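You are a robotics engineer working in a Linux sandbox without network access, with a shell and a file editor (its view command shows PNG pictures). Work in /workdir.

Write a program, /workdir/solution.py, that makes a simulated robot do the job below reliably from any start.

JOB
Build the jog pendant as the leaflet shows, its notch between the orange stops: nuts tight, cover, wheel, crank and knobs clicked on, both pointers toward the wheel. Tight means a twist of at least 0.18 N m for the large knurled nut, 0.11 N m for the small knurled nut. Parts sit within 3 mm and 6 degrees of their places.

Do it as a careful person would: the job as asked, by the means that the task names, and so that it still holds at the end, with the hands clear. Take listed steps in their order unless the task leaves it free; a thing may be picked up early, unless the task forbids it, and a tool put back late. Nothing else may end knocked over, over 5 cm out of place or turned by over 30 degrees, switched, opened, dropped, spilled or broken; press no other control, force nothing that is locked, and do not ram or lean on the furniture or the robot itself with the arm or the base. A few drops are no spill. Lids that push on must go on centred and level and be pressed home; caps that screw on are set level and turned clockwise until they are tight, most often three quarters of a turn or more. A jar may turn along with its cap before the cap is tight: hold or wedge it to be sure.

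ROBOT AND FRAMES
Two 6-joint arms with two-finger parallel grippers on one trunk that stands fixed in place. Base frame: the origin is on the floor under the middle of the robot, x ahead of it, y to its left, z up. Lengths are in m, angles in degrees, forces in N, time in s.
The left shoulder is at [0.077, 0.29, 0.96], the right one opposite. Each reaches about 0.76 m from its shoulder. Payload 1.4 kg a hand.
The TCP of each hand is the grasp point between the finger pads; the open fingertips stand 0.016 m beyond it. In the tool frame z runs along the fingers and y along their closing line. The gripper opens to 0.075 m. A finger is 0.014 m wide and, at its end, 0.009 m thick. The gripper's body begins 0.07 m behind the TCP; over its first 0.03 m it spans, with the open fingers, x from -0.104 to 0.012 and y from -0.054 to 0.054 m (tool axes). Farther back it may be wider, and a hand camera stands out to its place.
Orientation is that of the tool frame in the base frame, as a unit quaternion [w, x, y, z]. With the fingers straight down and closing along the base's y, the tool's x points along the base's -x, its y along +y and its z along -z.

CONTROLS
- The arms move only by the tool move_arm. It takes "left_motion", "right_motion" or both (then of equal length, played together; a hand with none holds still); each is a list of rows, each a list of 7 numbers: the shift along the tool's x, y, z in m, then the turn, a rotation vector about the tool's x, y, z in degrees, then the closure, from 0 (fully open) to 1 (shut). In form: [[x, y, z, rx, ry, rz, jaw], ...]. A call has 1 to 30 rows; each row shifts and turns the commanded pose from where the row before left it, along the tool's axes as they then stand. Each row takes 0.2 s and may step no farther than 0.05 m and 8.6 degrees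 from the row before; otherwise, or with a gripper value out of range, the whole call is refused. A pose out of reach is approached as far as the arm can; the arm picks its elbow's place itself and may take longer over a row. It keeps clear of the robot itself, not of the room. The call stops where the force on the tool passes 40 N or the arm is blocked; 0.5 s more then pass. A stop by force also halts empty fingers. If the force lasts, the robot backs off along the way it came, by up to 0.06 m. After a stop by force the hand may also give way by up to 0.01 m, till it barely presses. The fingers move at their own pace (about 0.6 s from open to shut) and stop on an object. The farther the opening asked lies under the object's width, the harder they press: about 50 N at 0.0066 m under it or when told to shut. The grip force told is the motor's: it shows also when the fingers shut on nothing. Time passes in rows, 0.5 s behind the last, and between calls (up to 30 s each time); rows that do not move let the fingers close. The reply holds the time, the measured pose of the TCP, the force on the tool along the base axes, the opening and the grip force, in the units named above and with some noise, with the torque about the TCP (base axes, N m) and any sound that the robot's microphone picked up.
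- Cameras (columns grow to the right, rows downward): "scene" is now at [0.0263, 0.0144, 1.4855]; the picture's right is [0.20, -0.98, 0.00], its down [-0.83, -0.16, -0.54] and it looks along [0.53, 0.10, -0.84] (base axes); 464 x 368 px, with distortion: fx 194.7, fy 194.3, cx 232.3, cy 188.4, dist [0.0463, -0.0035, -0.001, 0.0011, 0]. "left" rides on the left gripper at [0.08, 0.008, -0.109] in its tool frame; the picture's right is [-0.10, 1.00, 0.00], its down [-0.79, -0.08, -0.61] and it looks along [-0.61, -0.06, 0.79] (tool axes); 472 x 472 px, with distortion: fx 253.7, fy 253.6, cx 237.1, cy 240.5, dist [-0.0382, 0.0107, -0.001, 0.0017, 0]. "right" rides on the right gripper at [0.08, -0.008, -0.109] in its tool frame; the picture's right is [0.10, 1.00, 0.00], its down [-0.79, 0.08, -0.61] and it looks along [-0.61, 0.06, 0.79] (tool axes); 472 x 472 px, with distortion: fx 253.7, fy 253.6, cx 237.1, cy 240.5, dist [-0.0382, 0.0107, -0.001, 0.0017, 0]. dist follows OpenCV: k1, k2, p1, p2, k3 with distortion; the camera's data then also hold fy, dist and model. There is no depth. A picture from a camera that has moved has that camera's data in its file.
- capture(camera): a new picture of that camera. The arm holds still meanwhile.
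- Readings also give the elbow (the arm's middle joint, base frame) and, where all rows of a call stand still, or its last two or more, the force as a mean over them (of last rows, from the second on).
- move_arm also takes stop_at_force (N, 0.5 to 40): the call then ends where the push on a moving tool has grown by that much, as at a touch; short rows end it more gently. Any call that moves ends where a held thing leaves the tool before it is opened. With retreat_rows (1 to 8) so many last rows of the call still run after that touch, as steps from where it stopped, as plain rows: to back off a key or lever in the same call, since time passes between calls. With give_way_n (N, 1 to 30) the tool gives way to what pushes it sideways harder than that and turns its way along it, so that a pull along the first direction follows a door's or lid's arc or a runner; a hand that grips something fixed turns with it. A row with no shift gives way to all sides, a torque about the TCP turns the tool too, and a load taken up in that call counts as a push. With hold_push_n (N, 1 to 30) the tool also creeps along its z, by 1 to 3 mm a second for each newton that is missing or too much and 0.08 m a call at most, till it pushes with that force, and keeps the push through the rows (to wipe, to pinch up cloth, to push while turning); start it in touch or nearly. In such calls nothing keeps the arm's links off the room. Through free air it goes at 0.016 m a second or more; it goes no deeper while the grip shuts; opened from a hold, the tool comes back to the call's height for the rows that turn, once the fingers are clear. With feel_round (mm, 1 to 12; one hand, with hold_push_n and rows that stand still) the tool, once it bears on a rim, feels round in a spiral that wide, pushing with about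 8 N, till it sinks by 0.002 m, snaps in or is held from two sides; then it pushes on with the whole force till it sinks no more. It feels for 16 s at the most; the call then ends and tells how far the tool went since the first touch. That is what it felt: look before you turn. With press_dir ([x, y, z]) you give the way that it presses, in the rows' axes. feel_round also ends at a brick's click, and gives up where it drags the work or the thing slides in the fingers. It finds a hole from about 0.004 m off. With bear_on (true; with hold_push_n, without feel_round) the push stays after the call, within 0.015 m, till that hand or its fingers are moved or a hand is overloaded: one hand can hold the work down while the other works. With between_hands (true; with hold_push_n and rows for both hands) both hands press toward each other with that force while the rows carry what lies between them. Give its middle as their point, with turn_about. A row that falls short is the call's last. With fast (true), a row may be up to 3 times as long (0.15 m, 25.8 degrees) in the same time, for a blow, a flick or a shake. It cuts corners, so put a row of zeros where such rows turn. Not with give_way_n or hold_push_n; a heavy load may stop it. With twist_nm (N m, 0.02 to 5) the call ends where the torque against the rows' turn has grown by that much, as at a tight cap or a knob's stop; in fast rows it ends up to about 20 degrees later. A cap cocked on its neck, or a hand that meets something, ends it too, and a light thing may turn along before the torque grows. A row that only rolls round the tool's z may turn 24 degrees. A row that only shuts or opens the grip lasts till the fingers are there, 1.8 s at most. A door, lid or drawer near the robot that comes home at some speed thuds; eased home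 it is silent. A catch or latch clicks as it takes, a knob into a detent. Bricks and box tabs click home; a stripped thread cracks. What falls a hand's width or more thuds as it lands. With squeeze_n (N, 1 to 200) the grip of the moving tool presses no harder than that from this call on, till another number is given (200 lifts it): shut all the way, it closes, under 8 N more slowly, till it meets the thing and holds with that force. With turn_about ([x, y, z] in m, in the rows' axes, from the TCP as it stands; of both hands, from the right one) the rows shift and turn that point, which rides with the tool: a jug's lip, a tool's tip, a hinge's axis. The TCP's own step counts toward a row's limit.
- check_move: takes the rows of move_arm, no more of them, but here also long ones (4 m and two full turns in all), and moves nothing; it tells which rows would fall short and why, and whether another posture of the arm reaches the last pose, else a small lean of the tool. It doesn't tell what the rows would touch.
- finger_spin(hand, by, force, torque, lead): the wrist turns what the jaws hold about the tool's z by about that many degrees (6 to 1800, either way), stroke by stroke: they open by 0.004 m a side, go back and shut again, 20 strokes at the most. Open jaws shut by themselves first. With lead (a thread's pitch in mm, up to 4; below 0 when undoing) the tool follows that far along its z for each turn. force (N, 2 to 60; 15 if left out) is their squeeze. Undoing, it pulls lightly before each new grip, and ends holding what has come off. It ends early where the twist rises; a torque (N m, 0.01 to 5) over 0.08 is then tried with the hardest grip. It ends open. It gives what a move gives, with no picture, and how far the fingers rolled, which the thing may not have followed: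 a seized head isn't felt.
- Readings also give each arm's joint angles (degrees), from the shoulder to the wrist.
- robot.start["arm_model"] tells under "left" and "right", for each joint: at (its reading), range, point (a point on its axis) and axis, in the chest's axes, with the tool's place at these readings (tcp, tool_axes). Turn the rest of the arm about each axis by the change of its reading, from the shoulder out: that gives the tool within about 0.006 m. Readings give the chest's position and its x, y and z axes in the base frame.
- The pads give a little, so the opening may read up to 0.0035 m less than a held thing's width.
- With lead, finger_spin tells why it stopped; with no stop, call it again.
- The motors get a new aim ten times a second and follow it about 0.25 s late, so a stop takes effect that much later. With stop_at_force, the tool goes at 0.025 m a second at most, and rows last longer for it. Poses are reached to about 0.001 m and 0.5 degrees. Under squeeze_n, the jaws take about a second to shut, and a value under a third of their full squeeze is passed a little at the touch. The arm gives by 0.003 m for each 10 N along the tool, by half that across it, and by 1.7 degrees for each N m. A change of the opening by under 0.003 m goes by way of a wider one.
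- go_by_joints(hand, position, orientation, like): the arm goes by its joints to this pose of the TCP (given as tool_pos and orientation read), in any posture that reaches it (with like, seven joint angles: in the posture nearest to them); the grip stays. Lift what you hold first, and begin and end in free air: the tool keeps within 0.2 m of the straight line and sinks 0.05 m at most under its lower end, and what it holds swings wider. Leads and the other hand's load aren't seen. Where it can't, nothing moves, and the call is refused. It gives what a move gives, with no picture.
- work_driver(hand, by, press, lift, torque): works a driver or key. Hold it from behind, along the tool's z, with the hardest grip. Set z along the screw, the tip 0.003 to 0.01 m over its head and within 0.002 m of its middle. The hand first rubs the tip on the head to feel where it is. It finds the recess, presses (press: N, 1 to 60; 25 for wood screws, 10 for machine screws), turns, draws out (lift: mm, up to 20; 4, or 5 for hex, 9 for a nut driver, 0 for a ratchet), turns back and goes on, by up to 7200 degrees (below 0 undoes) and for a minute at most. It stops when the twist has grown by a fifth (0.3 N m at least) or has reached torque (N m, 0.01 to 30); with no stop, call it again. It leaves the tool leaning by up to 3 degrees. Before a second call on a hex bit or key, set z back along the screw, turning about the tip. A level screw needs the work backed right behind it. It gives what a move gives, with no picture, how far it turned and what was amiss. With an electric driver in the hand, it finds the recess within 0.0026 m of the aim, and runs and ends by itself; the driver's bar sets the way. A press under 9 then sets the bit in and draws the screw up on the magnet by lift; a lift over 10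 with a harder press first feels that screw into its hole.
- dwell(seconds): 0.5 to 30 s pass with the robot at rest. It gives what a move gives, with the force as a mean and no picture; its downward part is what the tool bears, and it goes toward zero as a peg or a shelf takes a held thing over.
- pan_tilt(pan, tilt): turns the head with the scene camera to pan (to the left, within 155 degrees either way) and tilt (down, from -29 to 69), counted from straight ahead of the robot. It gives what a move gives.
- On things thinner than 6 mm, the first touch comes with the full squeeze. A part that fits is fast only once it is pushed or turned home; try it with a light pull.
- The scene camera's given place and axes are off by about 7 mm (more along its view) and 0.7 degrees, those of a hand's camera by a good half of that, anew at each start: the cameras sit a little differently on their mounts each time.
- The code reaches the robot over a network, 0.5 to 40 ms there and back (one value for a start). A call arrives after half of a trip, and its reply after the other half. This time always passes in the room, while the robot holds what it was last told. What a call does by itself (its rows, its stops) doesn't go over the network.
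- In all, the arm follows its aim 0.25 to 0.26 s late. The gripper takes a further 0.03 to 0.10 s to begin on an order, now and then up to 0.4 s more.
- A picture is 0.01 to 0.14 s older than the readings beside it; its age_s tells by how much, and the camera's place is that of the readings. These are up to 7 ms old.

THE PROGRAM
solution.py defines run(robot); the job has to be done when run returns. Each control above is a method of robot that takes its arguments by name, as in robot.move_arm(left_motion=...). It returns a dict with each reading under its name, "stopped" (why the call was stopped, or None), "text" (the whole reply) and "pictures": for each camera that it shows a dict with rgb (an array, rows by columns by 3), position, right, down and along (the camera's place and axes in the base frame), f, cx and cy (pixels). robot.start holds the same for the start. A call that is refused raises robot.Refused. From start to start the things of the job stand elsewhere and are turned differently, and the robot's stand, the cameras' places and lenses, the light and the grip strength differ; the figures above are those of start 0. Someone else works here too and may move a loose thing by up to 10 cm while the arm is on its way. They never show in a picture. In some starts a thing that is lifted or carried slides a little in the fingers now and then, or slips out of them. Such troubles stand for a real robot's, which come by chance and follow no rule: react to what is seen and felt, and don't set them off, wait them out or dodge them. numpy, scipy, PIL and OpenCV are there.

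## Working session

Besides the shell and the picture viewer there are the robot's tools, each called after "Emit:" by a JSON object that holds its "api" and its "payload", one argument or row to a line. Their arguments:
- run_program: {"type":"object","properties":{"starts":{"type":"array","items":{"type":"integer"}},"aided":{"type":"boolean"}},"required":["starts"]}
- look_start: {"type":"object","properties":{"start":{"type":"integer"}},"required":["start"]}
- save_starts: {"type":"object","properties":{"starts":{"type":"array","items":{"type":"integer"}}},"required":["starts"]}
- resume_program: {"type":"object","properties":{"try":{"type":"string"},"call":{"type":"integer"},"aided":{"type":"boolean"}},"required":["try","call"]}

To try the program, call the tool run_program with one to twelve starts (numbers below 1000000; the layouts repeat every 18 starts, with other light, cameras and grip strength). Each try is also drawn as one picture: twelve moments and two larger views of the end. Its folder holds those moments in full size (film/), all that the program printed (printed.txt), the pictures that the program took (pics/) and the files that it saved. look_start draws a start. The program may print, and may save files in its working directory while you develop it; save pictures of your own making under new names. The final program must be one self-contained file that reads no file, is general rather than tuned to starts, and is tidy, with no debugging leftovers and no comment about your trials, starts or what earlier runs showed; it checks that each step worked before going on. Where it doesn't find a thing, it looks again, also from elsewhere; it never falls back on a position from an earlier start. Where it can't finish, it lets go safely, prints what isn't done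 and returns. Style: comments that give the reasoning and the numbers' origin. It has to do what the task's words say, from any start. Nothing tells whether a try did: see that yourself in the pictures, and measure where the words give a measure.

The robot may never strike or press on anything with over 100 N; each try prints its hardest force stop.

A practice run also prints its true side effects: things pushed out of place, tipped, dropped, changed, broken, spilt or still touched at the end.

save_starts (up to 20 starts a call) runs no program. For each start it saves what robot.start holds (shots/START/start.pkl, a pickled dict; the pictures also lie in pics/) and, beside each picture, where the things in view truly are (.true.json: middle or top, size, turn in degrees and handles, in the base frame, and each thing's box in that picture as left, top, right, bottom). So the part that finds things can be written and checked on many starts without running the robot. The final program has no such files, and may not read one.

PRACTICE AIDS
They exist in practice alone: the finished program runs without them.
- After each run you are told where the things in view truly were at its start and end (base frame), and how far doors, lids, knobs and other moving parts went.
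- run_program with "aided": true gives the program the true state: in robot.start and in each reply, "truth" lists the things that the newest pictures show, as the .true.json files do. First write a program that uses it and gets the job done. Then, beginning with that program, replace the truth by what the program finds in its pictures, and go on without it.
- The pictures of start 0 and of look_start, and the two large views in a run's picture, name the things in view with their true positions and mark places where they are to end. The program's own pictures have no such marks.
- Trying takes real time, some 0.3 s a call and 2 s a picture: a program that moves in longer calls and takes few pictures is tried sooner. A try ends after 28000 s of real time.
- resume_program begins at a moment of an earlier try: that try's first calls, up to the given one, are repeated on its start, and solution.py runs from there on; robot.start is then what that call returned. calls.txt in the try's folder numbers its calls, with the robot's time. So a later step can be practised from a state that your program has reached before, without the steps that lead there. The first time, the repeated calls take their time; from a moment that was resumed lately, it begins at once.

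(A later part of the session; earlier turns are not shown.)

```bash
cd /workdir && sed -n 1,440p src/h_job.py
```

```text
# ---------------------------------------------------------------------------
# The job.
# ---------------------------------------------------------------------------

@dataclasses.dataclass
class Seat:
    """Where a part belongs: on which earlier part, at which place of that, and how it gets there.

    ledges: heights above the seat at which the part is caught if it is off by more than their play (in x, y).
    stiffness: the lean of the hand that counts as a slight drawback.
    clicks: whether it has to be pressed home.
    screws: whether it has to be turned tight.
    patience: the cost of going there directly above which the part is rather laid down on the way.
    """

    name: str
    kind: Kind
    parent: str
    at: tuple
    ledges: dict
    stiffness: float = 15
    clicks: bool = False
    screws: bool = False
    patience: float = 4

    @property
    def entry(self):
        return max(self.ledges)

    def resting(self, place, seen):
        """The likeliest pose of a seated part that was seen there. What is clicked or screwed on has no play."""
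        share = 0 if self.clicks or self.screws else 0.7
        return pose(place[:3, 3] + share * gap(seen, place)[:3] * (1, 1, 0), yaw=yaw_of(place if self.kind is COVER else seen))


# The ledges are the rims of the seats, the tops of the shafts and the shoulders of the bushings; their play is
# the clearance and what the chamfers add to it.
SEATS = [
    Seat("shell", SHELL, "cradle", (0, 0, 14.3), {8.6: 2}),
    Seat("board", BOARD, "shell", (BOARD_X + 0.3, 0, 7.3), {10.2: (5, 1.8), 6.5: 1.5}),
    Seat("near switch", SWITCH, "board", (SWITCH_XS[0] - BOARD_X, 0, BOARD_TOP), {4.7: 1.5}),
    Seat("far switch", SWITCH, "board", (SWITCH_XS[1] - BOARD_X, 0, BOARD_TOP), {4.7: 1.5}),
    Seat("encoder", ENCODER, "board", (ENCODER_X - BOARD_X, 0, BOARD_TOP), {4.4: 2.2}),
    Seat("gland", GLAND, "shell", (-84.8, 0, 4.8), {13: (1, 9), 10.3: (9, 0.75)}, 40),
    Seat("cover", COVER, "shell", (0, 0, 18.1), {36: 3.5, 17: 1.5}, 8, clicks=True),
    Seat("ring", RING, "encoder", (0, 0, 22.1), {23: 5.5, 13.5: 1.8}),
    Seat("near nut", SMALL_NUT, "near switch", (0, 0, 25.3), {14.8: 3.3, 5.3: 1.3}, screws=True),
    Seat("far nut", SMALL_NUT, "far switch", (0, 0, 25.3), {14.8: 3.3, 5.3: 1.3}, screws=True),
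    Seat("large nut", LARGE_NUT, "encoder", (0, 0, 31.1), {14.8: 5.3, 4.8: 1.4}, screws=True),
    Seat("wheel", WHEEL, "encoder", (0, 0, 37), {9: 1.5}, 10, clicks=True),
    Seat("near knob", KNOB, "near switch", (0, 0, 31.2), {8.8: 1.5}, 8, clicks=True),
    Seat("far knob", KNOB, "far switch", (0, 0, 31.2), {8.8: 1.5}, 8, clicks=True),
    Seat("crank", CRANK, "wheel", (0, -15, 5.7), {8: 1.2}, 25, clicks=True, patience=12),
]
FLOORS = (0, 13, 24, 45)        # what a stray part may lie on: the mat, the cover or cradle, the board, the pendant


class Doubt:
    """How far a held part may be from where the pictures put it, as weights on a grid of errors.

    A picture tells the part's direction well and its distance badly. The height at which it comes to rest tells
    that, since it can only stand on the ledge to which its true offset leads.
    """

    def __init__(self, sight, along):
        side, across = unit(cross(sight, Z)), np.arange(-2.4, 2.5, 0.4)
        steps = grid(np.arange(-8, 8.1, 0.4), across, across)
        self.errors = steps @ np.array([sight, side, cross(sight, side)])
        self.prior = (1 + np.square(steps / (along, 0.55, 0.55)) / 4).prod(axis=1) ** -2.5      # with long tails
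        self.prior /= self.prior.sum()
        self.weights = self.prior

    def aim(self):
        """The sideways offset, as pictured, at which the part is likeliest to go in."""
        level = self.errors * (1, 1, 0)
        best = level[self.weights.argmax()]
        for _ in range(8):      # a landing scatters by 0.6 mm, and the seats have a little more play than that
            near = self.weights * np.exp(-0.5 * np.square((level - best) / 0.9).sum(axis=1))
            best = near @ level / near.sum()
        return -best

    def landed(self, offset, ledges):
        """Learn from the offset at which the part seems to stand; returns the chance that it is home, and its height."""
        true, passing, caught = offset + self.errors, 1.0, 0.0

        def stands_at(height):
            return np.exp(-0.5 * ((true[:, 2] - height) / 0.9) ** 2)

        for height, play in ledges.items():     # even within the play it may stick on a chamfer
            catching = 0.1 + 0.9 * ndtr(3 * (np.linalg.norm(true[:, :2] / play, axis=1) - 1))
            caught = caught + passing * catching * (0.03 + stands_at(height - 0.3))
            passing = passing * (1 - catching)
        home = (0.02 + passing) * stands_at(0.2) * self.weights
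        weights = home + caught * self.weights
        chance, self.weights = home.sum() / weights.sum(), 0.97 * weights / weights.sum() + 0.03 * self.prior
        return chance, self.weights @ true[:, 2]


class Progress:
    """How far a nut has come, by what the wrist has felt.

    It is run down till the twist stops a stroke. The joints' friction can feign that, so the nut then has to prove
    it with a fresh grip: a small one by stopping a second stroke, the large one by standing three hard pulls.
    """

    def __init__(self, kind):
        self.large = kind is LARGE_NUT
        self.turned, self.snug, self.proofs = 0.0, False, 0

    def stroke(self):
        """The squeeze for the next stroke, and the twist that is to end it.

        The pads slip at 0.011 N m for each newton of squeeze. At about 0.26 N m a small nut wrenches the cover off,
        so one that is snug already is held too lightly for that.
        """
        return (19, 0.14) if self.snug else (27 if self.ending else 15, 0.17)

    def note_stroke(self, angle, stopped):
        if stopped:
            self.proofs += not self.large
        elif not self.snug:         # in the light grip the pads may have slipped first
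            self.proofs = 0
        self.turned, self.snug = self.turned + angle, stopped

    def note_pull(self, most):
        """A reading of 0.36 N m leaves the 0.18 N m that are asked even if friction is at its worst."""
        self.snug = most > 0.36
        self.proofs = self.proofs + 1 if self.snug else 0

    @property
    def ending(self):
        return self.snug or self.turned > 1000

    @property
    def tight(self):
        """The thread is three turns long; before the nut has had these, more proof is asked."""
        return self.proofs >= 2 + self.large + 2 * (self.turned < 1050)


def nut_grip(foot, middle, lean, yaw):
    """The grip on a nut that comes down on the point foot; the lower corner of the fingertips stays just above that.

    Leaning by 15 degrees puts the wrist over the nut, so that the arm's large joints hardly move in a stroke,
    and lifts the backs of the fingers over the neighbouring shaft. Leaning more makes the arm reach farther.
    """
    return hand_pose(foot + Z * 5.5, middle + yaw, lean) @ pose(vec((15 - lean) / 7.5, 0, 3 - TIP))


class Job(Bench):
    def __init__(self, robot):
        super().__init__(robot)
        self.seated = {"cradle": self.cradle}
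        self.nuts = {}          # the Progress of each nut
        self.tight = set()
        self.last_seen = {}     # for each kind, where one was lost sight of
        self.facing = Z         # which way the top of the part that was rolled last pointed
        self.mishaps = 0        # in the present step
        self.blind = 0          # pictures in a row that did not show the held part

    def place_of(self, seat):
        parent = self.seated[seat.parent]
        yaw = yaw_of(self.seated.get("shell", parent).T if parent.kind is not BOARD else parent.T)
        return pose(parent.T[:3, 3] + rot(Z * (yaw_of(parent.T) if parent.kind.turn == 360 else 0)) @ seat.at, yaw=yaw)

    # --- Finding a thing

    def refit(self, views, thing, prior, reach=3.0, mean=None, heights=(0,)):
        """Correct the thing's pose from the views, and return the fit."""
        starts = [shifted(thing.T, Z * height) for height in heights]
        fit = locate(views, thing.kind.shape, starts, prior, reach, self.bodies(thing), mean=mean)
        dbg("refit", thing.kind.name, fit.support, fit.T[:3, 3], fit=fit, view=views[0], quiet=True)
        if fit.plausible:
            thing.T = fit.T
        return fit

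    def nearer_arm(self, point):
        return min(self.arms, key=lambda arm: np.linalg.norm(point - arm.shoulder))

    def inspect(self, thing, arm):
        """Look at the thing closely from two sides; tells whether it is still there."""
        views = self.look_at(arm, thing.middle, 205 + thing.kind.radius / 2, (-35, 35))
        if thing.kind.may_lean and thing.kind.height < 9:       # from above, a slight lean of a flat thing hardly shows
            views = self.look_at(arm, thing.middle, 220, [0], slant=30) + views
        if views:
            seen = examine(views[::-1], thing.kind, thing.T, self.bodies(thing), 9, thorough=True)
            dbg("inspect", thing.kind.name, seen.quality, gap(seen.T, thing.T), "tilt", tilt_of(seen.T), seen.middle, view=views[-1])
            if seen.quality > 0.29:
                thing.T, thing.quality = trued(views, seen, self.bodies(thing)), seen.quality
                return True
        self.things.remove(thing)
        return False

    def search(self, kind, near):
        """Look again for a thing: round where it last was, then over the whole mat from changing places."""
        if near is not None:
            views = []
            for dx, dy in ((0, 0), (70, 60), (70, -60), (-70, 60), (-70, -60)):
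                target = near * (1, 1, 0) + (dx, dy, 0)
                views += self.look_at(self.nearer_arm(target), target, 250, [dy / 3])
                if len(views) in (1, 3, 5):
                    self.take_stock(views, near[:2] - 170, near[:2] + 170, (0,) if len(views) < 5 else FLOORS)
                    if kind not in self.missing():
                        return
        for shift, turn in (((0, 0), 25), ((40, 45), -25), ((-30, -40), 0)):
            if self.loose(kind):
                return
            self.survey(shift, turn, (0,) if turn > 0 else FLOORS)

    def fetch(self, kind):
        """A loose thing of the kind, freshly seen."""
        for _ in range(4):
            if not self.loose(kind) or kind in self.last_seen:
                self.search(kind, self.last_seen.pop(kind, None))
            if not self.loose(kind):
                break
            thing = min(self.loose(kind), key=lambda thing: np.linalg.norm(thing.middle))
            if self.inspect(thing, self.nearer_arm(thing.middle + Y * -40)):
                return thing
            self.search(kind, thing.middle)
            for found in self.loose(kind):
                if np.linalg.norm(found.middle - thing.middle) < 8:
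                    return found
        raise Trouble(f"the {kind.name} was not found")

    # --- Taking and leaving

    def descend(self, arm, measure, height, last, about=None):
        """Come down from a height over a goal to the last height, steering by pictures.

        measure() takes a picture and tells the nudge that leads to the goal. Friction leaves the arm a little off
        its command at each stop, so each picture is heeded less than the one before; and while the hand is
        not in line at the last height, it bobs, which frees the joints.
        """
        for k in range(9):
            miss = measure() + np.r_[Z * height, 0, 0, 0]
            aside, askew = np.linalg.norm(miss[:2]), np.linalg.norm(miss[3:])
            dbg("  descend", height, miss)
            if aside > 25 or askew > 25:
                raise Trouble("a part is not where it was thought to be")
            if height <= last and k > 0 and (aside < 0.7 + 0.12 * k and askew < 1 + 0.2 * k or k == 8):
                return miss
            miss *= max(0.4, 1 / (1 + 0.7 * k))
            lower = max(last, height - 5) if height > last + 8 else last
            if height > last:
                arm.creep(miss + np.r_[Z * (lower - height), 0, 0, 0], about=about)
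            else:
                arm.creep(miss + np.r_[Z * 5, 0, 0, 0], -Z * 5, about=about)
            height = lower

    def ease_off(self, arm):
        """Take the load off the hand, which would else spring when it lets go."""
        arm.creep(gap(shifted(arm.tool(), -Z * 2), arm.aimed()))

    def touch_down(self, arm):
        """Lower the hand till it no longer follows and bears down with more than the joints' friction accounts for."""
        for _ in range(6):
            before = arm.tool()[2, 3]
            arm.creep(-Z * 4)
            if before - arm.tool()[2, 3] < 1.6 and arm.push() > 3:
                return

    def pick(self, thing, errand):
        arm, kind, flat = errand.arm, thing.kind, lies_flat(thing.kind, thing.T)

        def measure(touching=False):
            # A picture tells a thing's distance to only 2 mm; the height of the mat, where known, tells it better.
            view = self.look(arm)
            floor, doubt = (lowest_tip(arm.tool()), 0.7) if touching else (0, 1.2 if view.anchored else 3)
            mean = shifted(levelled(kind, thing.T), Z * floor) if flat else None
            prior = spread(4, 4, doubt, 0.6, 0.6, 4) if flat else spread(4, 4, 2, 2, 2, 3)
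            if not self.refit([view], thing, prior, 6, mean).plausible and \
                    self.refit([view], thing, spread(8, 8, 8, 2, 2, 4), 16, heights=(-9, 0, 9)).quality < 0.3:
                raise Trouble(f"the {kind.name} is no longer where it was")
            return gap(thing.T @ errand.grasp, arm.tool())

        self.open_to(arm, errand.opening)
        tips = lowest_tip(thing.T @ errand.grasp, errand.opening)
        hover, clear = min(thing.corners[:, 2].max() - tips, 16) + 4, tips - thing.corners[:, 2].min()
        self.travel(arm, shifted(thing.T @ errand.grasp, Z * (hover + 8)))
        miss = self.descend(arm, measure, hover + 8, hover)
        thin = flat and (clear < 1 or kind.grips[0][0][2] < 1)
        if thin:
            arm.creep(-Z * (hover + 1 - miss[2]))
            self.touch_down(arm)
            miss = measure(True)
        else:
            # Friction holds the arm up to 5 mm behind its command, so the height is always come at from above.
            arm.creep(-Z * (hover - 3 - miss[2]))
            for k in range(5):
                miss = measure()
                if -1.8 - 0.2 * k < miss[2] < 1.4 + 0.2 * k or k == 4 or arm.push() > 12:
                    break
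                rise = 12 * (miss[2] > 0)
                arm.creep(miss * (0.4, 0.4, 0, 0, 0, 0) + np.r_[Z * rise, 0, 0, 0], Z * (miss[2] * (1.2 if rise else 0.8) - rise))
        dbg("down", miss, "tips", lowest_tip(arm.tool()), arm.push())
        if np.linalg.norm(miss[:2]) > 4.5 or abs(miss[2]) > (6 if thin else 4):
            raise Trouble(f"the fingers are not round the {kind.name}")

        before = arm.tool()
        arm.jaws(0)
        dbg("grip", arm.opening(), errand.width)
        # The pads give by up to 3.5 mm; a thing that is taken askew may turn till it lies flat against them.
        if not -max(4.5, errand.rough * errand.width / 2) < arm.opening() - errand.width < 1.4 + 4 * errand.rough:
            arm.jaws(errand.opening)
            raise Trouble(f"the fingers did not get the {kind.name} properly")
        hold = inv(arm.tool()) @ thing.T
        arm.held, arm.hold = thing, shifted(hold, -Y * apply(hold, apply(errand.grasp, Z * TIP))[1])
        arm.width = min(errand.width, arm.opening() + 3.5)
        # As the fingers shut, they may take the thing with them as the arm settles, or squeeze it out sideways.
        self.check_hold(arm, self.look(arm), (gap(arm.tool(), before)[:3], 1.5 * cross(before[:3, 1], Z)), fresh=True)
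        arm.creep(Z * (10 + 9 * thin))
        if self.check_hold(arm, self.look(arm), (), fresh=True) < 0.28 and not errand.rough:
            raise Trouble(f"the {kind.name} does not sit in the fingers as it should")

    def check_hold(self, arm, view, slides=(4 * Z,), fresh=False):
        """See how the thing sits in the fingers now, and tell how well the picture shows it there.

        It can only move in the pads' plane, in which the camera lies too. A picture tells a move across its sight
        well and one along it badly, so the move is taken to lie along the slide that is likeliest.
        """
        thing, tool = arm.held, view.cam @ inv(arm.mount)
        if not arm.grips():
            raise Trouble(f"the {thing.kind.name} has slipped out of the fingers")
        closing, large = tool[:3, 1], thing.kind.radius > 40
        across = unit(cross(closing, thing.middle - view.eye))
        way = unit(0.5 * across + sum((slide - closing * (slide @ closing)) * (slide @ across) for slide in slides))
        prior = spread(3, 0.35, 1.5 if large else 0.15, *((1.5, 2, 3) if fresh else (0.7, 4, 0.7)),
                       axes=np.column_stack([way, closing, cross(way, closing)]))
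        bodies = self.bodies(thing)
        starts = [nudged(thing.T, np.r_[way * far, closing * tip])
                  for far in np.arange(-10.5, 11, 1.5) for tip in ((-6, -3, 0, 3, 6) if large else (0,))]
        fit = locate([view], thing.kind.shape, starts, prior, 0.8, bodies, mean=thing.T, search=3)
        # The first sights are against the plain mat. Later ones are against clutter, and must be clearly better.
        stay = fit_edges([view], [(thing.kind.shape, pose())], thing.T, 1e4 * prior, bodies, 3).support
        moved = np.linalg.norm(gap(fit.T, thing.T)[:3])
        dbg("hold", fit.support, stay, gap(inv(tool) @ fit.T, arm.hold), "open", arm.opening(), view=view)
        if fit.support > max(0.36, stay + 0.01 * moved + (-0.02 if fresh or large else 0.05)):
            thing.T, stay = fit.T, fit.support
        thing.T = trued([view], thing, bodies)
        arm.hold = inv(tool) @ thing.T
        return stay

    def release(self, arm, gap=2.5):
        thing = arm.held
        self.ease_off(arm)
        thing.T = arm.tool() @ arm.hold
        arm.jaws(arm.opening() + 2 * gap + 2)
        arm.held = None
        return thing

    def put_down(self, errand):
        arm = errand.arm
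        self.travel(arm, shifted(errand.goal, Z * 12) @ inv(arm.hold))
        self.check_hold(arm, self.look(arm))
        arm.creep(-Z * 14)
        self.touch_down(arm)
        thing = self.release(arm, 4)
        thing.T = levelled(thing.kind, thing.T)
        arm.creep(Z * 15)

    # --- Fitting

    def follow_assembly(self, view):
        """The shell has 0.7 mm of play in the cradle; see where it is now, with all that is in it."""
        parts = [thing for thing in self.things if thing.fixed and thing is not self.cradle]
        if parts and view.anchored:
            fit = fit_edges([view], [thing.body for thing in parts], pose(), spread(0.2, 0.2, 0.01, 0.01, 0.01, 0.1),
                            self.bodies(*parts), 3)
            middle = apply(fit.T, self.seated["shell"].T[:3, 3]) * (1, 1, 0)
            for thing in parts:
                thing.T = shifted(fit.T @ thing.T, np.clip(middle, -0.7, 0.7) - middle)

    def offset(self, arm, seat, turn):
        """Take a picture, and tell the nudge that would bring the held part to its seat."""
        view = self.look(arm)
        self.blind = self.blind + 1 if self.check_hold(arm, view) < 0.25 else 0
        if self.blind > 3:
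            self.blind = 0
            raise Trouble(f"the {seat.name} no longer shows where the fingers held it")
        self.follow_assembly(view)
        dbg("offset", view.anchored, self.place_of(seat)[:3, 3], quiet=True)
        return gap(self.place_of(seat) @ pose(yaw=turn), arm.held.T)

    def press(self, arm, most, lean=(0, 0), done=lambda: False):
        """Bear down harder step by step, leaning sideways, till it is done or pushes with the most; then ease off."""
        step, count = np.r_[lean, -4], 0
        while count < most / 1.5 and arm.push() < most and not done():
            arm.creep(step * (count < 3, count < 3, 1))
            count += 1
        dbg("pressed", count, arm.push())
        arm.creep(-step * (min(count, 3), min(count, 3), count), pace=5)

    def insert(self, seat, errand):
        """Take the held part to its seat and put it in, lifting it and aiming anew as long as it is caught on a ledge.

        The heights are those commanded. The arm is soft: it bears down with 0.5 N for each mm that it is held up.
        """
        arm, turn = errand.arm, yaw_of(inv(self.place_of(seat)) @ errand.goal)
        ledge, height, snaps, hops, presses, aim = seat.entry, seat.entry + 12, self.link.snaps, 0, 0, np.zeros(6)

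        def measure():
            return self.offset(arm, seat, turn)

        def clicked():
            return self.link.snaps > snaps

        self.travel(arm, shifted(errand.goal, Z * height) @ inv(arm.hold))
        sight = arm.tool()[:3, :3] @ unit(apply(arm.hold, seat.kind.middle) - arm.mount[:3, 3])
        doubt = Doubt(sight, 0.6 if seat.kind.radius > 40 else 1.4)
        for _ in range(20):
            last_aim, aim = aim, np.r_[doubt.aim(), 0, 0, 0]
            if hops % 4 == 0:
                height = ledge + 3 - self.descend(arm, lambda: measure() + aim, height, ledge + 3, arm.hold)[2]
            else:       # half of where it has landed is chance
                mend = 0.5 * (miss + last_aim) + aim - last_aim
                arm.creep(mend * (1, 1, 0, 1, 1, 1) + (0, 0, 2, 0, 0, 0), -Z * 7, about=arm.hold)
                height = ledge + 3
            arm.creep(Z * (ledge - 4 - height), pace=1)
            # It is lowered till it is held up; but over a ledge that is much lower, it is aimed anew first.
            height, floor = ledge - 4, max([-7] + [lower + 3 for lower in seat.ledges if lower < ledge - 15])
            while True:
                step = 8.5 if height - floor > 11.5 else height - floor
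                arm.creep(-Z * step)
                height, miss = height - step, measure()
                held_up = -miss[2] > height + 6.5
                if held_up or height < floor + 0.1:
                    break
            if floor > 0 and not held_up:
                ledge, hops = floor - 3, 0
                continue
            hops += 1
            chance, stand = doubt.landed(-miss[:3], seat.ledges)
            dbg("landed", seat.name, hops, miss, arm.push(), "aim", aim[:2], "home", chance, "stand", stand)
            inside = stand < min(seat.ledges) - 2
            if seat.clicks and inside and not clicked():
                self.press(arm, 16, done=clicked)
                presses += 1
            elif not seat.clicks and seat.parent in ("cradle", "shell", "board") and \
```

```bash
cd /workdir && sed -n 440,860p src/h_job.py
```

```text
            elif not seat.clicks and seat.parent in ("cradle", "shell", "board") and \
                    (inside or hops % 3 == 0) and (chance < 0.9 or seat.entry < 6):
                # On a chamfer, a harder push that leans toward the seat slides it in. On a low rim, a part that is
                # nearer to the camera than it seems looks as if it were home, so the push leans that way as well.
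                # The loose switches and encoder would tip under such a push on what goes over them.
                self.press(arm, 10, 2 * unit(miss[:2] + doubt.aim()[:2] + 0.6 * unit(sight[:2])))
                before, miss = miss, measure()
                if miss[2] > before[2] + 1.2:
                    chance, stand = doubt.landed(-miss[:3], seat.ledges)
                dbg("shoved", seat.name, miss, arm.push(), "home", chance)
            if clicked() if seat.clicks else chance > 0.75:
                return turn
            if presses > 3:
                break
            ledge = min([top for top in seat.ledges if top > stand - 2.5], default=seat.entry)
            ledge = max(top for top in seat.ledges if top < ledge + 5)
            pops = self.link.pops
            arm.creep(Z * (ledge + 8 - height))
            if self.link.pops > pops:       # it was fast after all, and has taken another part up with it
                arm.creep(-Z * (ledge + 8 - height))
                return turn
            height = ledge + 8
        raise Trouble(f"the {seat.name} does not go into its place")

    def two_views(self, arm, target):
        """A picture from where the hand is, and one from well round to the side."""
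        first = self.look(arm)
        turn = wrap(yaw_of(arm.tool() @ pose(yaw=180)) - arm.bearing(target))
        return [first] + self.look_at(arm, target, 185, [turn - 70 if turn > 0 else turn + 70], above=12)

    def measure_seated(self, views, thing, place):
        """The thing's pose as the views show it near its place, as a miss, and how well they show it."""
        if not views:
            raise Trouble(f"the {thing.kind.name} cannot be looked at")
        self.follow_assembly(views[-1])
        thing.T = place
        quality = self.refit(views[::-1], thing, spread(2, 2, 3, 4, 4, 4), 4).quality
        thing.T = trued(views, thing, self.bodies(thing))
        dbg("seated", thing.kind.name, quality, gap(thing.T, place), thing.T[:3, 3], [v.anchored for v in views], view=views[-1])
        return gap(thing.T, place), quality

    def accept(self, seat, thing, miss):
        """Count the thing as fitted, if it misses its seat by no more than a picture may err; tells whether it does."""
        if seat.screws:     # a nut's glints hide its tilt and make it seem up to 2 mm higher
            sits = np.linalg.norm(miss[:2]) < 2.4 and -1.8 <= miss[2] < 3.3
        else:
            sits = np.linalg.norm(miss[:2]) < 2 and miss[2] < 2.8 and np.linalg.norm(miss[3:5]) < 7 and abs(miss[5]) < 5
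        if sits or seat.clicks:
            thing.T, thing.fixed, self.seated[seat.name] = seat.resting(self.place_of(seat), thing.T), True, thing
            if seat.kind is COVER:      # its holes centre the shafts
                for name, x in zip(("near switch", "far switch", "encoder"), (*SWITCH_XS, ENCODER_X)):
                    self.seated[name].T[:2, 3] = apply(thing.T, X * x)[:2]
        return thing.fixed

    def confirm(self, seat, arm, turn):
        """Let go, and see from two sides whether the part sits in its place; in doubt, from two more."""
        thing = self.release(arm)
        arm.creep(Z * 15)
        place = self.place_of(seat) @ pose(yaw=turn)
        for least in (0.44, 0.38):      # a part that is seated scores 0.48 or more, one that is tipped about 0.3
            views = self.two_views(arm, place[:3, 3] + thing.kind.middle) if least > 0.4 else \
                self.look_at(arm, thing.middle, 200, (-20, 25))
            miss, quality = self.measure_seated(views, thing, self.place_of(seat) @ pose(yaw=turn))
            if seat.screws and quality > least and miss[2] < -1.8:      # its thread only takes from one side
                thing.kind = UPSIDE_DOWN[seat.kind]
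                raise Trouble(f"the {seat.name} is upside down")
            if (seat.clicks or quality > least) and self.accept(seat, thing, miss):
                return
        raise Trouble(f"the {seat.name} does not sit in its place")

    def neighbours(self, thing):
        """The loose parts that lie on the thing, and those that lie within a finger's room of it."""
        riders, beside = [], []
        for other in self.things:
            if other is not thing and other.kind.grips and not other.fixed:
                skin = apply(other.T, other.kind.skin)
                gaps = [thing.kind.shape.distance(apply(inv(thing.T), skin - Z * drop)).min() for drop in (0, 3, 6, 10)]
                if min(gaps) < 0 and other.middle[2] > max(thing.middle[2], other.kind.middle[2]) + 1.5:
                    riders.append(other)
                elif gaps[0] < 25:
                    beside.append(other)
        return riders, beside

    def shift(self, thing, errand):
        dbg("relay", thing.kind.name, errand.arm.side, errand.cost, errand.goal[:3, 3], yaw_of(errand.goal), "lean", 180 - tilt_of(errand.grasp), "tilt", tilt_of(errand.goal))
        self.pick(thing, errand)
        self.put_down(errand)

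    def clear_away(self, things):
        """Take one of the things to a free place; tells whether that changed anything."""
        for thing in things:
            if not self.inspect(thing, self.nearer_arm(thing.middle)):
                return True
            planner = Planner(self, thing)
            errand = planner.aside(self.arms[0]) or planner.aside(self.arms[1])
            if errand:
                self.shift(thing, errand)
                return True
        return False

    def lose(self, thing):
        self.things.remove(thing)
        self.last_seen[thing.kind.part] = thing.middle

    def roll_over(self, thing):
        """Roll a toppled part toward upright, or else lay it where that can be done; tells whether either could be."""
        kind, planner = thing.kind, Planner(self, thing)
        if kind.turn == 180 and thing.T[:3, 0] @ self.facing < 0:       # a nut's two faces look alike
            thing.T = thing.T @ pose(yaw=180)
        task = planner.free_places(self.arms[0]), 30, 60, True, kind.roll
        errand = planner.best(*task)
        dbg("roll", kind.name, errand and errand.cost)
        if errand is None or errand.cost > 16:
            detour = planner.swivel(self.arms[0], *task)
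            errand = detour if detour and (errand is None or detour.cost + 2 < errand.cost) else errand
        if errand:
            self.shift(thing, errand)
            self.facing = (errand.goal @ kind.stance)[:3, 2]
            # The hand keeps clear of it as if it stood; how it has really come to rest is left to the pictures.
            thing.kind, thing.T = kind.part, pose(errand.goal[:3, 3] * (1, 1, 0))
            self.park(errand.arm)
            self.lose(thing)
        return errand is not None

    def mount(self, seat):
        """Fit one part. Where no grasp suits both ends of its way, it is first laid down somewhere handier."""
        for relays in range(6):
            thing = self.fetch(seat.kind)
            riders, beside = self.neighbours(thing)
            if self.clear_away(riders):
                continue
            if riders and self.mishaps < 3:     # in the end it is lifted all the same, and what lies on it slides off
                raise Trouble(f"the {riders[0].kind.name} lies on the {seat.kind.name}")
            if thing.kind.roll:
                if self.roll_over(thing) or self.clear_away(beside):
                    return
                break
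            planner, place = Planner(self, thing), self.place_of(seat)
            if seat.screws and self.accept(seat, thing, gap(thing.T, place)):
                return      # once on its thread, a nut would lift the whole pendant
            task = [(0, place @ pose(yaw=yaw)) for yaw in range(0, 360, seat.kind.turn or 15)], seat.entry + 12, seat.stiffness
            errand = planner.best(*task)
            dbg("direct", errand and errand.cost)
            if errand is None or errand.cost > seat.patience + 6 * relays:
                plan = planner.swivel if seat.kind is CRANK else planner.detour     # it can't be stood up on its thin pin
                detour = plan(self.nearer_arm(place[:3, 3]), *task)
                if detour and (errand is None or detour.cost + 2 < errand.cost):
                    self.shift(thing, detour)
                    continue
            if errand:
                dbg("errand", seat.name, errand.arm.side, errand.cost, "yaw", yaw_of(thing.T @ errand.grasp @ pose(yaw=180)), "lean", 180 - tilt_of(errand.grasp), "open", errand.opening)
                self.pick(thing, errand)
                self.confirm(seat, errand.arm, self.insert(seat, errand))
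                return
            if not self.clear_away(beside):
                break
        raise Trouble(f"no arm can take the {seat.kind.name} to its place")

    # --- The nuts

    THREAD = 3.0        # a nut slides down to this far above its end, and the pitch is 1 mm
    STROKE = 40.0       # each way; farther round, a finger would meet the neighbouring nut
    LOOSE = 14.0        # the fingers open by this for the swing back, in which the hand strays by up to 5 mm

    def wrench(self, seat, foot):
        """The arm that best turns a nut there, and its grip for each yaw from the middle of its strokes."""
        options, free = [], 32 if seat.kind is LARGE_NUT else 8       # the small nuts are each other's neighbours
        for arm, lean, middle in itertools.product(self.arms, (15, 22, 30), range(-free, free + 1, 8)):
            grip = functools.partial(nut_grip, foot, middle, lean)
            joints = [arm.solve(grip(self.STROKE * k / 2)) for k in range(-2, 3)]
            if all(q is not None for q in joints):
                cost = abs(middle) / free + (lean - 15) / 5 + max(0, 55 - min(q[2] for q in joints)) / 4
                options.append((cost + self.misgivings(arm, grip(self.STROKE)) / 2, arm, grip))
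        if not options:
            raise Trouble("no arm can turn the nut")
        dbg("wrench", min(options, key=lambda option: option[0])[0], min(options, key=lambda option: option[0])[2].args)
        return min(options, key=lambda option: option[0])[1:]

    @contextlib.contextmanager
    def gripping(self, arm, nut, squeeze):
        """Hold the nut for a stroke. What the hand felt only counts if the nut was still in the fingers at its end."""
        width = 2 * nut.kind.radius
        arm.jaws(0, squeeze_n=squeeze)
        if abs(arm.opening() - width) > 3:
            raise Trouble(f"the fingers did not get the {nut.kind.name}")
        yield
        if abs(arm.opening() - width) > 3:
            raise Trouble(f"the fingers have slipped off the {nut.kind.name}")
        arm.jaws(width + self.LOOSE, squeeze_n=200)

    def pull(self, arm, grip, yaw):
        """Pull the held nut on till the wrist reads 0.48 N m; returns the last yaw and the highest reading.

        That much twist would wrench the cover off, so the hand bears down with 10 N meanwhile. It stiffens
        by up to 0.1 N m a degree at the thread's end, hence the small steps.
        """
        most, pressed = 0.0, -Z * 20
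        arm.follow([shifted(grip(yaw), pressed)], 2.5)
        while yaw > -5 and most < 0.48 and not self.sprung():
            step = 2.5 if arm.twist() < 0.22 else 1.5
            arm.trace([shifted(grip(yaw - step * share / 3), pressed) for share in (1, 2, 3)])
            yaw, most = yaw - step, max(most, arm.twist())
            dbg("  pull", yaw, arm.twist(), vec(*arm.read("contact_force")), arm.opening(), quiet=True)
        arm.follow([shifted(grip(yaw + 3), pressed), grip(yaw + 3)], 4)
        return yaw + 3, most

    def tighten(self, seat):
        """Run the nut down its thread by strokes of the wrist, and pull it tight."""
        nut, foot = self.seated[seat.name], self.place_of(seat)[:3, 3] - Z * self.THREAD
        (arm, free_grip), yaw, trim = self.wrench(seat, foot), self.STROKE, np.zeros(3)
        progress = self.nuts.setdefault(seat.name, Progress(seat.kind))

        def grip(yaw):
            return shifted(free_grip(yaw), trim)

        def measure(rise=0.0):
            self.look(arm)
            return gap(shifted(free_grip(yaw), Z * rise), arm.tool())

        def line_up(start, within, rise=0.0):
            """Swing the open hand back to the start of a stroke, and centre it on the nut."""
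            nonlocal yaw, trim
            if abs(yaw - start) > 1:
                arm.trace([grip(yaw + share * (start - yaw)) for share in (0.1, 0.3, 0.55, 0.78, 0.93, 1)], fast=True)
            yaw = start
            for _ in range(3):
                miss = measure(rise)[:3]
                dbg("  nut miss", miss, trim, arm.push())
                trim = np.clip(trim + 0.3 * miss, -4, 5)
                if np.linalg.norm(miss) < within:
                    break
                arm.follow([shifted(grip(yaw), share * miss) for share in (0.7, 0)], 2.5)

        self.open_to(arm, 2 * nut.kind.radius + self.LOOSE)
        self.travel(arm, shifted(grip(yaw), Z * 25))
        self.descend(arm, measure, 25, 15)
        arm.creep(-Z * 15)
        for _ in range(36):
            nut.T = shifted(self.place_of(seat), -Z * min(self.THREAD, progress.turned / 400))
            if progress.tight:
                break
            if progress.snug and progress.large:
                line_up(25, 2.2, rise=1.5)      # so that the fingertips do not rub on the ring
                with self.gripping(arm, nut, 50):
                    yaw, most = self.pull(arm, grip, yaw)
                progress.note_pull(most)
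                dbg("pulled", yaw, most, tr(self, "nut"))
            else:
                # The last part is turned slowly: the arm runs on for 0.3 s after a stop.
                yaws = np.linspace(30, -30, 31) if progress.ending else np.linspace(self.STROKE, -self.STROKE, 11)
                squeeze, twist = progress.stroke()
                line_up(yaws[0], 3 if progress.ending else 4.5)
                with self.gripping(arm, nut, squeeze):
                    stopped = "torque" in str(arm.trace([grip(each) for each in yaws[1:]], twist_nm=twist))
                    angle = gap(grip(yaw), arm.aimed())[5]
                    dbg("stroke", squeeze, angle, "twist", arm.twist(), vec(*arm.read("contact_force")), arm.opening(), stopped, tr(self, "nut"))
                progress.note_stroke(angle, stopped)
                yaw -= angle
            if self.sprung():
                raise Trouble("a part has sprung off")
        else:
            if not progress.proofs:     # it has not caught its thread, and has to be put on anew
                del self.nuts[seat.name]
                self.unseat([seat])
            raise Trouble(f"the {seat.name} does not get tight")
        arm.creep(Z * 22)
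        down = shifted(self.place_of(seat), -Z * self.THREAD)
        miss, quality = self.measure_seated(self.two_views(arm, foot), nut, down)
        nut.T = down
        if quality > 0.25 and miss[2] > 2:
            del self.nuts[seat.name]
            raise Trouble(f"the {seat.name} is not down")
        self.tight.add(seat.name)

    # --- Checking and mending

    def amiss(self, seats):
        """Look the pendant over from three sides; returns those of the seats whose parts do not show in their places."""
        views, faulty = self.look_at(self.nearer_arm(Z), Z * 50, 215, (-45, 0, 45)), []
        for seat in seats:
            thing, place = self.seated[seat.name], shifted(self.place_of(seat), -Z * self.THREAD * (seat.name in self.tight))
            if seat.kind.turn < 360:
                place = pose(place[:3, 3], yaw=yaw_of(thing.T))
            miss, quality = self.measure_seated(views, thing, place)
            least = 0.15 if seat.kind is WHEEL and "crank" in self.seated else 0.36     # the crank hides the brass eyelet
            if quality < least or np.linalg.norm(miss[:2]) > 3 or abs(miss[2]) > 4 or abs(miss[5]) > 6:
                faulty.append(seat)
            else:
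                thing.T = seat.resting(place, thing.T)
        return faulty

    def unseat(self, seats):
        for seat in seats:
            self.seated.pop(seat.name).fixed = False

    def visit(self, thing, grasps, width, opening):
        """Bring a hand to the easiest of these poses in the frame of a part of the pendant; returns the arm."""
        planner = Planner(self, thing)
        efforts = [(planner.effort(arm, thing.T @ grasp, width, (2,), 40), arm, thing.T @ grasp)
                   for grasp in grasps for arm in self.arms]
        efforts = [(effort[0], arm, tool) for effort, arm, tool in efforts if effort]
        if not efforts:
            raise Trouble(f"no arm can get at the {thing.kind.name}")
        arm, tool = min(efforts, key=lambda effort: effort[0])[1:]
        self.open_to(arm, opening)
        self.travel(arm, shifted(tool, Z * 30))
        self.descend(arm, lambda: self.look(arm) and gap(tool, arm.tool()), 30, 22)
        arm.creep(-Z * 22)
        return arm

    def sprung(self):
        """Whether fewer parts are clicked on than have been."""
        return self.link.snaps - self.link.pops < sum(seat.clicks for seat in SEATS if seat.name in self.seated)

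    def mend(self):
        """A part has sprung off. Fit it anew if it has left its place; else press all clicked parts on again."""
        tops = [seat for seat in SEATS if seat.clicks and seat.name in self.seated and seat.kind is not COVER]
        self.unseat(self.amiss(tops) if tops else [])
        cover = self.seated["cover"]
        targets = [(self.seated[seat.name], [0], [0]) for seat in tops if seat.name in self.seated]
        for thing, xs, ys in targets + [(cover, xs, (-22, 0, 22)) for xs in ((10, -27), (-27, -64))]:
            if self.sprung():
                arm = self.visit(thing, [hand_pose(spot, yaw, lean) @ pose(-Z * TIP) for lean in (0, 15)
                                         for spot in grid(xs, ys, [thing.kind.height + 1]) for yaw in range(-90, 91, 45)], 0, 0)
                arm.creep(-Z * 25)
                arm.creep(Z * 35)
        if self.sprung():
            for x in (-30, 30) if not tops else ():      # gripping cover and shell at once squares them for the next try
                arm = self.visit(cover, [hand_pose((x, 0, -6), 0, lean) @ pose(-Z * TIP) for lean in (0, 15, 30)], 58, 70)
                arm.jaws(0, squeeze_n=20)
                arm.jaws(70, squeeze_n=200)
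            raise Trouble("a part has sprung off and does not click on again")

    # --- The whole

    def let_go(self):
        """After a mishap: set down what a hand still holds, and note what it has lost."""
        for arm in self.arms:
            thing = arm.held
            with contextlib.suppress(Trouble):      # where it can't go straight up, it travels from where it is
                if arm.push() > 6:
                    self.ease_off(arm)
                if thing and arm.grips():
                    arm.creep(Z * 25)
            if thing and arm.grips():
                planner = Planner(self, thing)
                errand = planner.onward(arm, planner.free_places(self.arms[0])) or planner.onward(arm, planner.free_places(arm))
                if errand:
                    self.put_down(errand)
                    continue
            if thing:
                thing.T, arm.held = arm.tool() @ arm.hold, None
                self.lose(thing)
            arm.jaws(max(arm.span, min(arm.opening() + 8, FULL_OPENING)), squeeze_n=200)

    def attempt(self, step, *arguments):
        """Do the step, starting it afresh after each mishap."""
        for self.mishaps in range(10):
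            try:
                if self.mishaps:
                    self.let_go()
                return step(*arguments)
            except Trouble as trouble:
                dbg("TROUBLE", trouble)
                print(f"Mishap: {trouble}.")
                last_trouble = trouble
                if self.last_goal:
                    self.shunned.append((*self.last_goal, 8 if isinstance(trouble, Bump) else 2))
        raise last_trouble

    def undone(self):
        return [seat for seat in SEATS if seat.name not in (self.tight if seat.screws else self.seated)]

    def advance(self):
        """Do what is due next."""
        if self.sprung():
            return self.mend()
        if self.mishaps and [seat.kind for seat in self.undone()[:1]] == [COVER]:       # what is under it may be in its way
            self.unseat(self.amiss(SEATS[2:6]))
        for seat in self.undone()[:1]:
            (self.tighten if seat.name in self.seated else self.mount)(seat)
            checkpoint(self, seat.name + (" tight" if seat.name in self.tight else " on"))
            dbg("DONE", seat.name, self.link.snaps, self.link.pops, tr(self, "nut", "cover", "knob", "wheel", "crank"))

    def build(self):
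        """Go through the leaflet's steps; returns the seats whose parts look wrong in the end."""
        self.attempt(self.find_cradle)
        self.attempt(self.survey)
        for _ in range(3 * len(SEATS)):
            if self.undone() or self.sprung():
                self.attempt(self.advance)
        return self.attempt(self.amiss, [seat for seat in SEATS if seat.name in self.seated and seat.clicks])

    def leave(self):
        """Set down what is held and take the hands away, as far as that can be done."""
        with contextlib.suppress(Trouble):
            self.attempt(self.let_go)
        for arm in self.arms:
            with contextlib.suppress(Trouble):
                self.attempt(self.park, arm)


def run(robot):
    job, faulty = Job(robot), []
    BENCH[:] = [job]  # dbg
    try:
        faulty = job.build()
    except Trouble as trouble:
        print(f"Stopped, because {trouble}.")
    finally:
        job.leave()
    if job.undone():
        print("Not done: " + ", ".join(seat.name for seat in job.undone()) + ".")
    if faulty:
        print("Fitted, but not seen in the right place: " + ", ".join(seat.name for seat in faulty) + ".")
    if not job.undone() and not faulty:
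        print("The pendant is built.")
```

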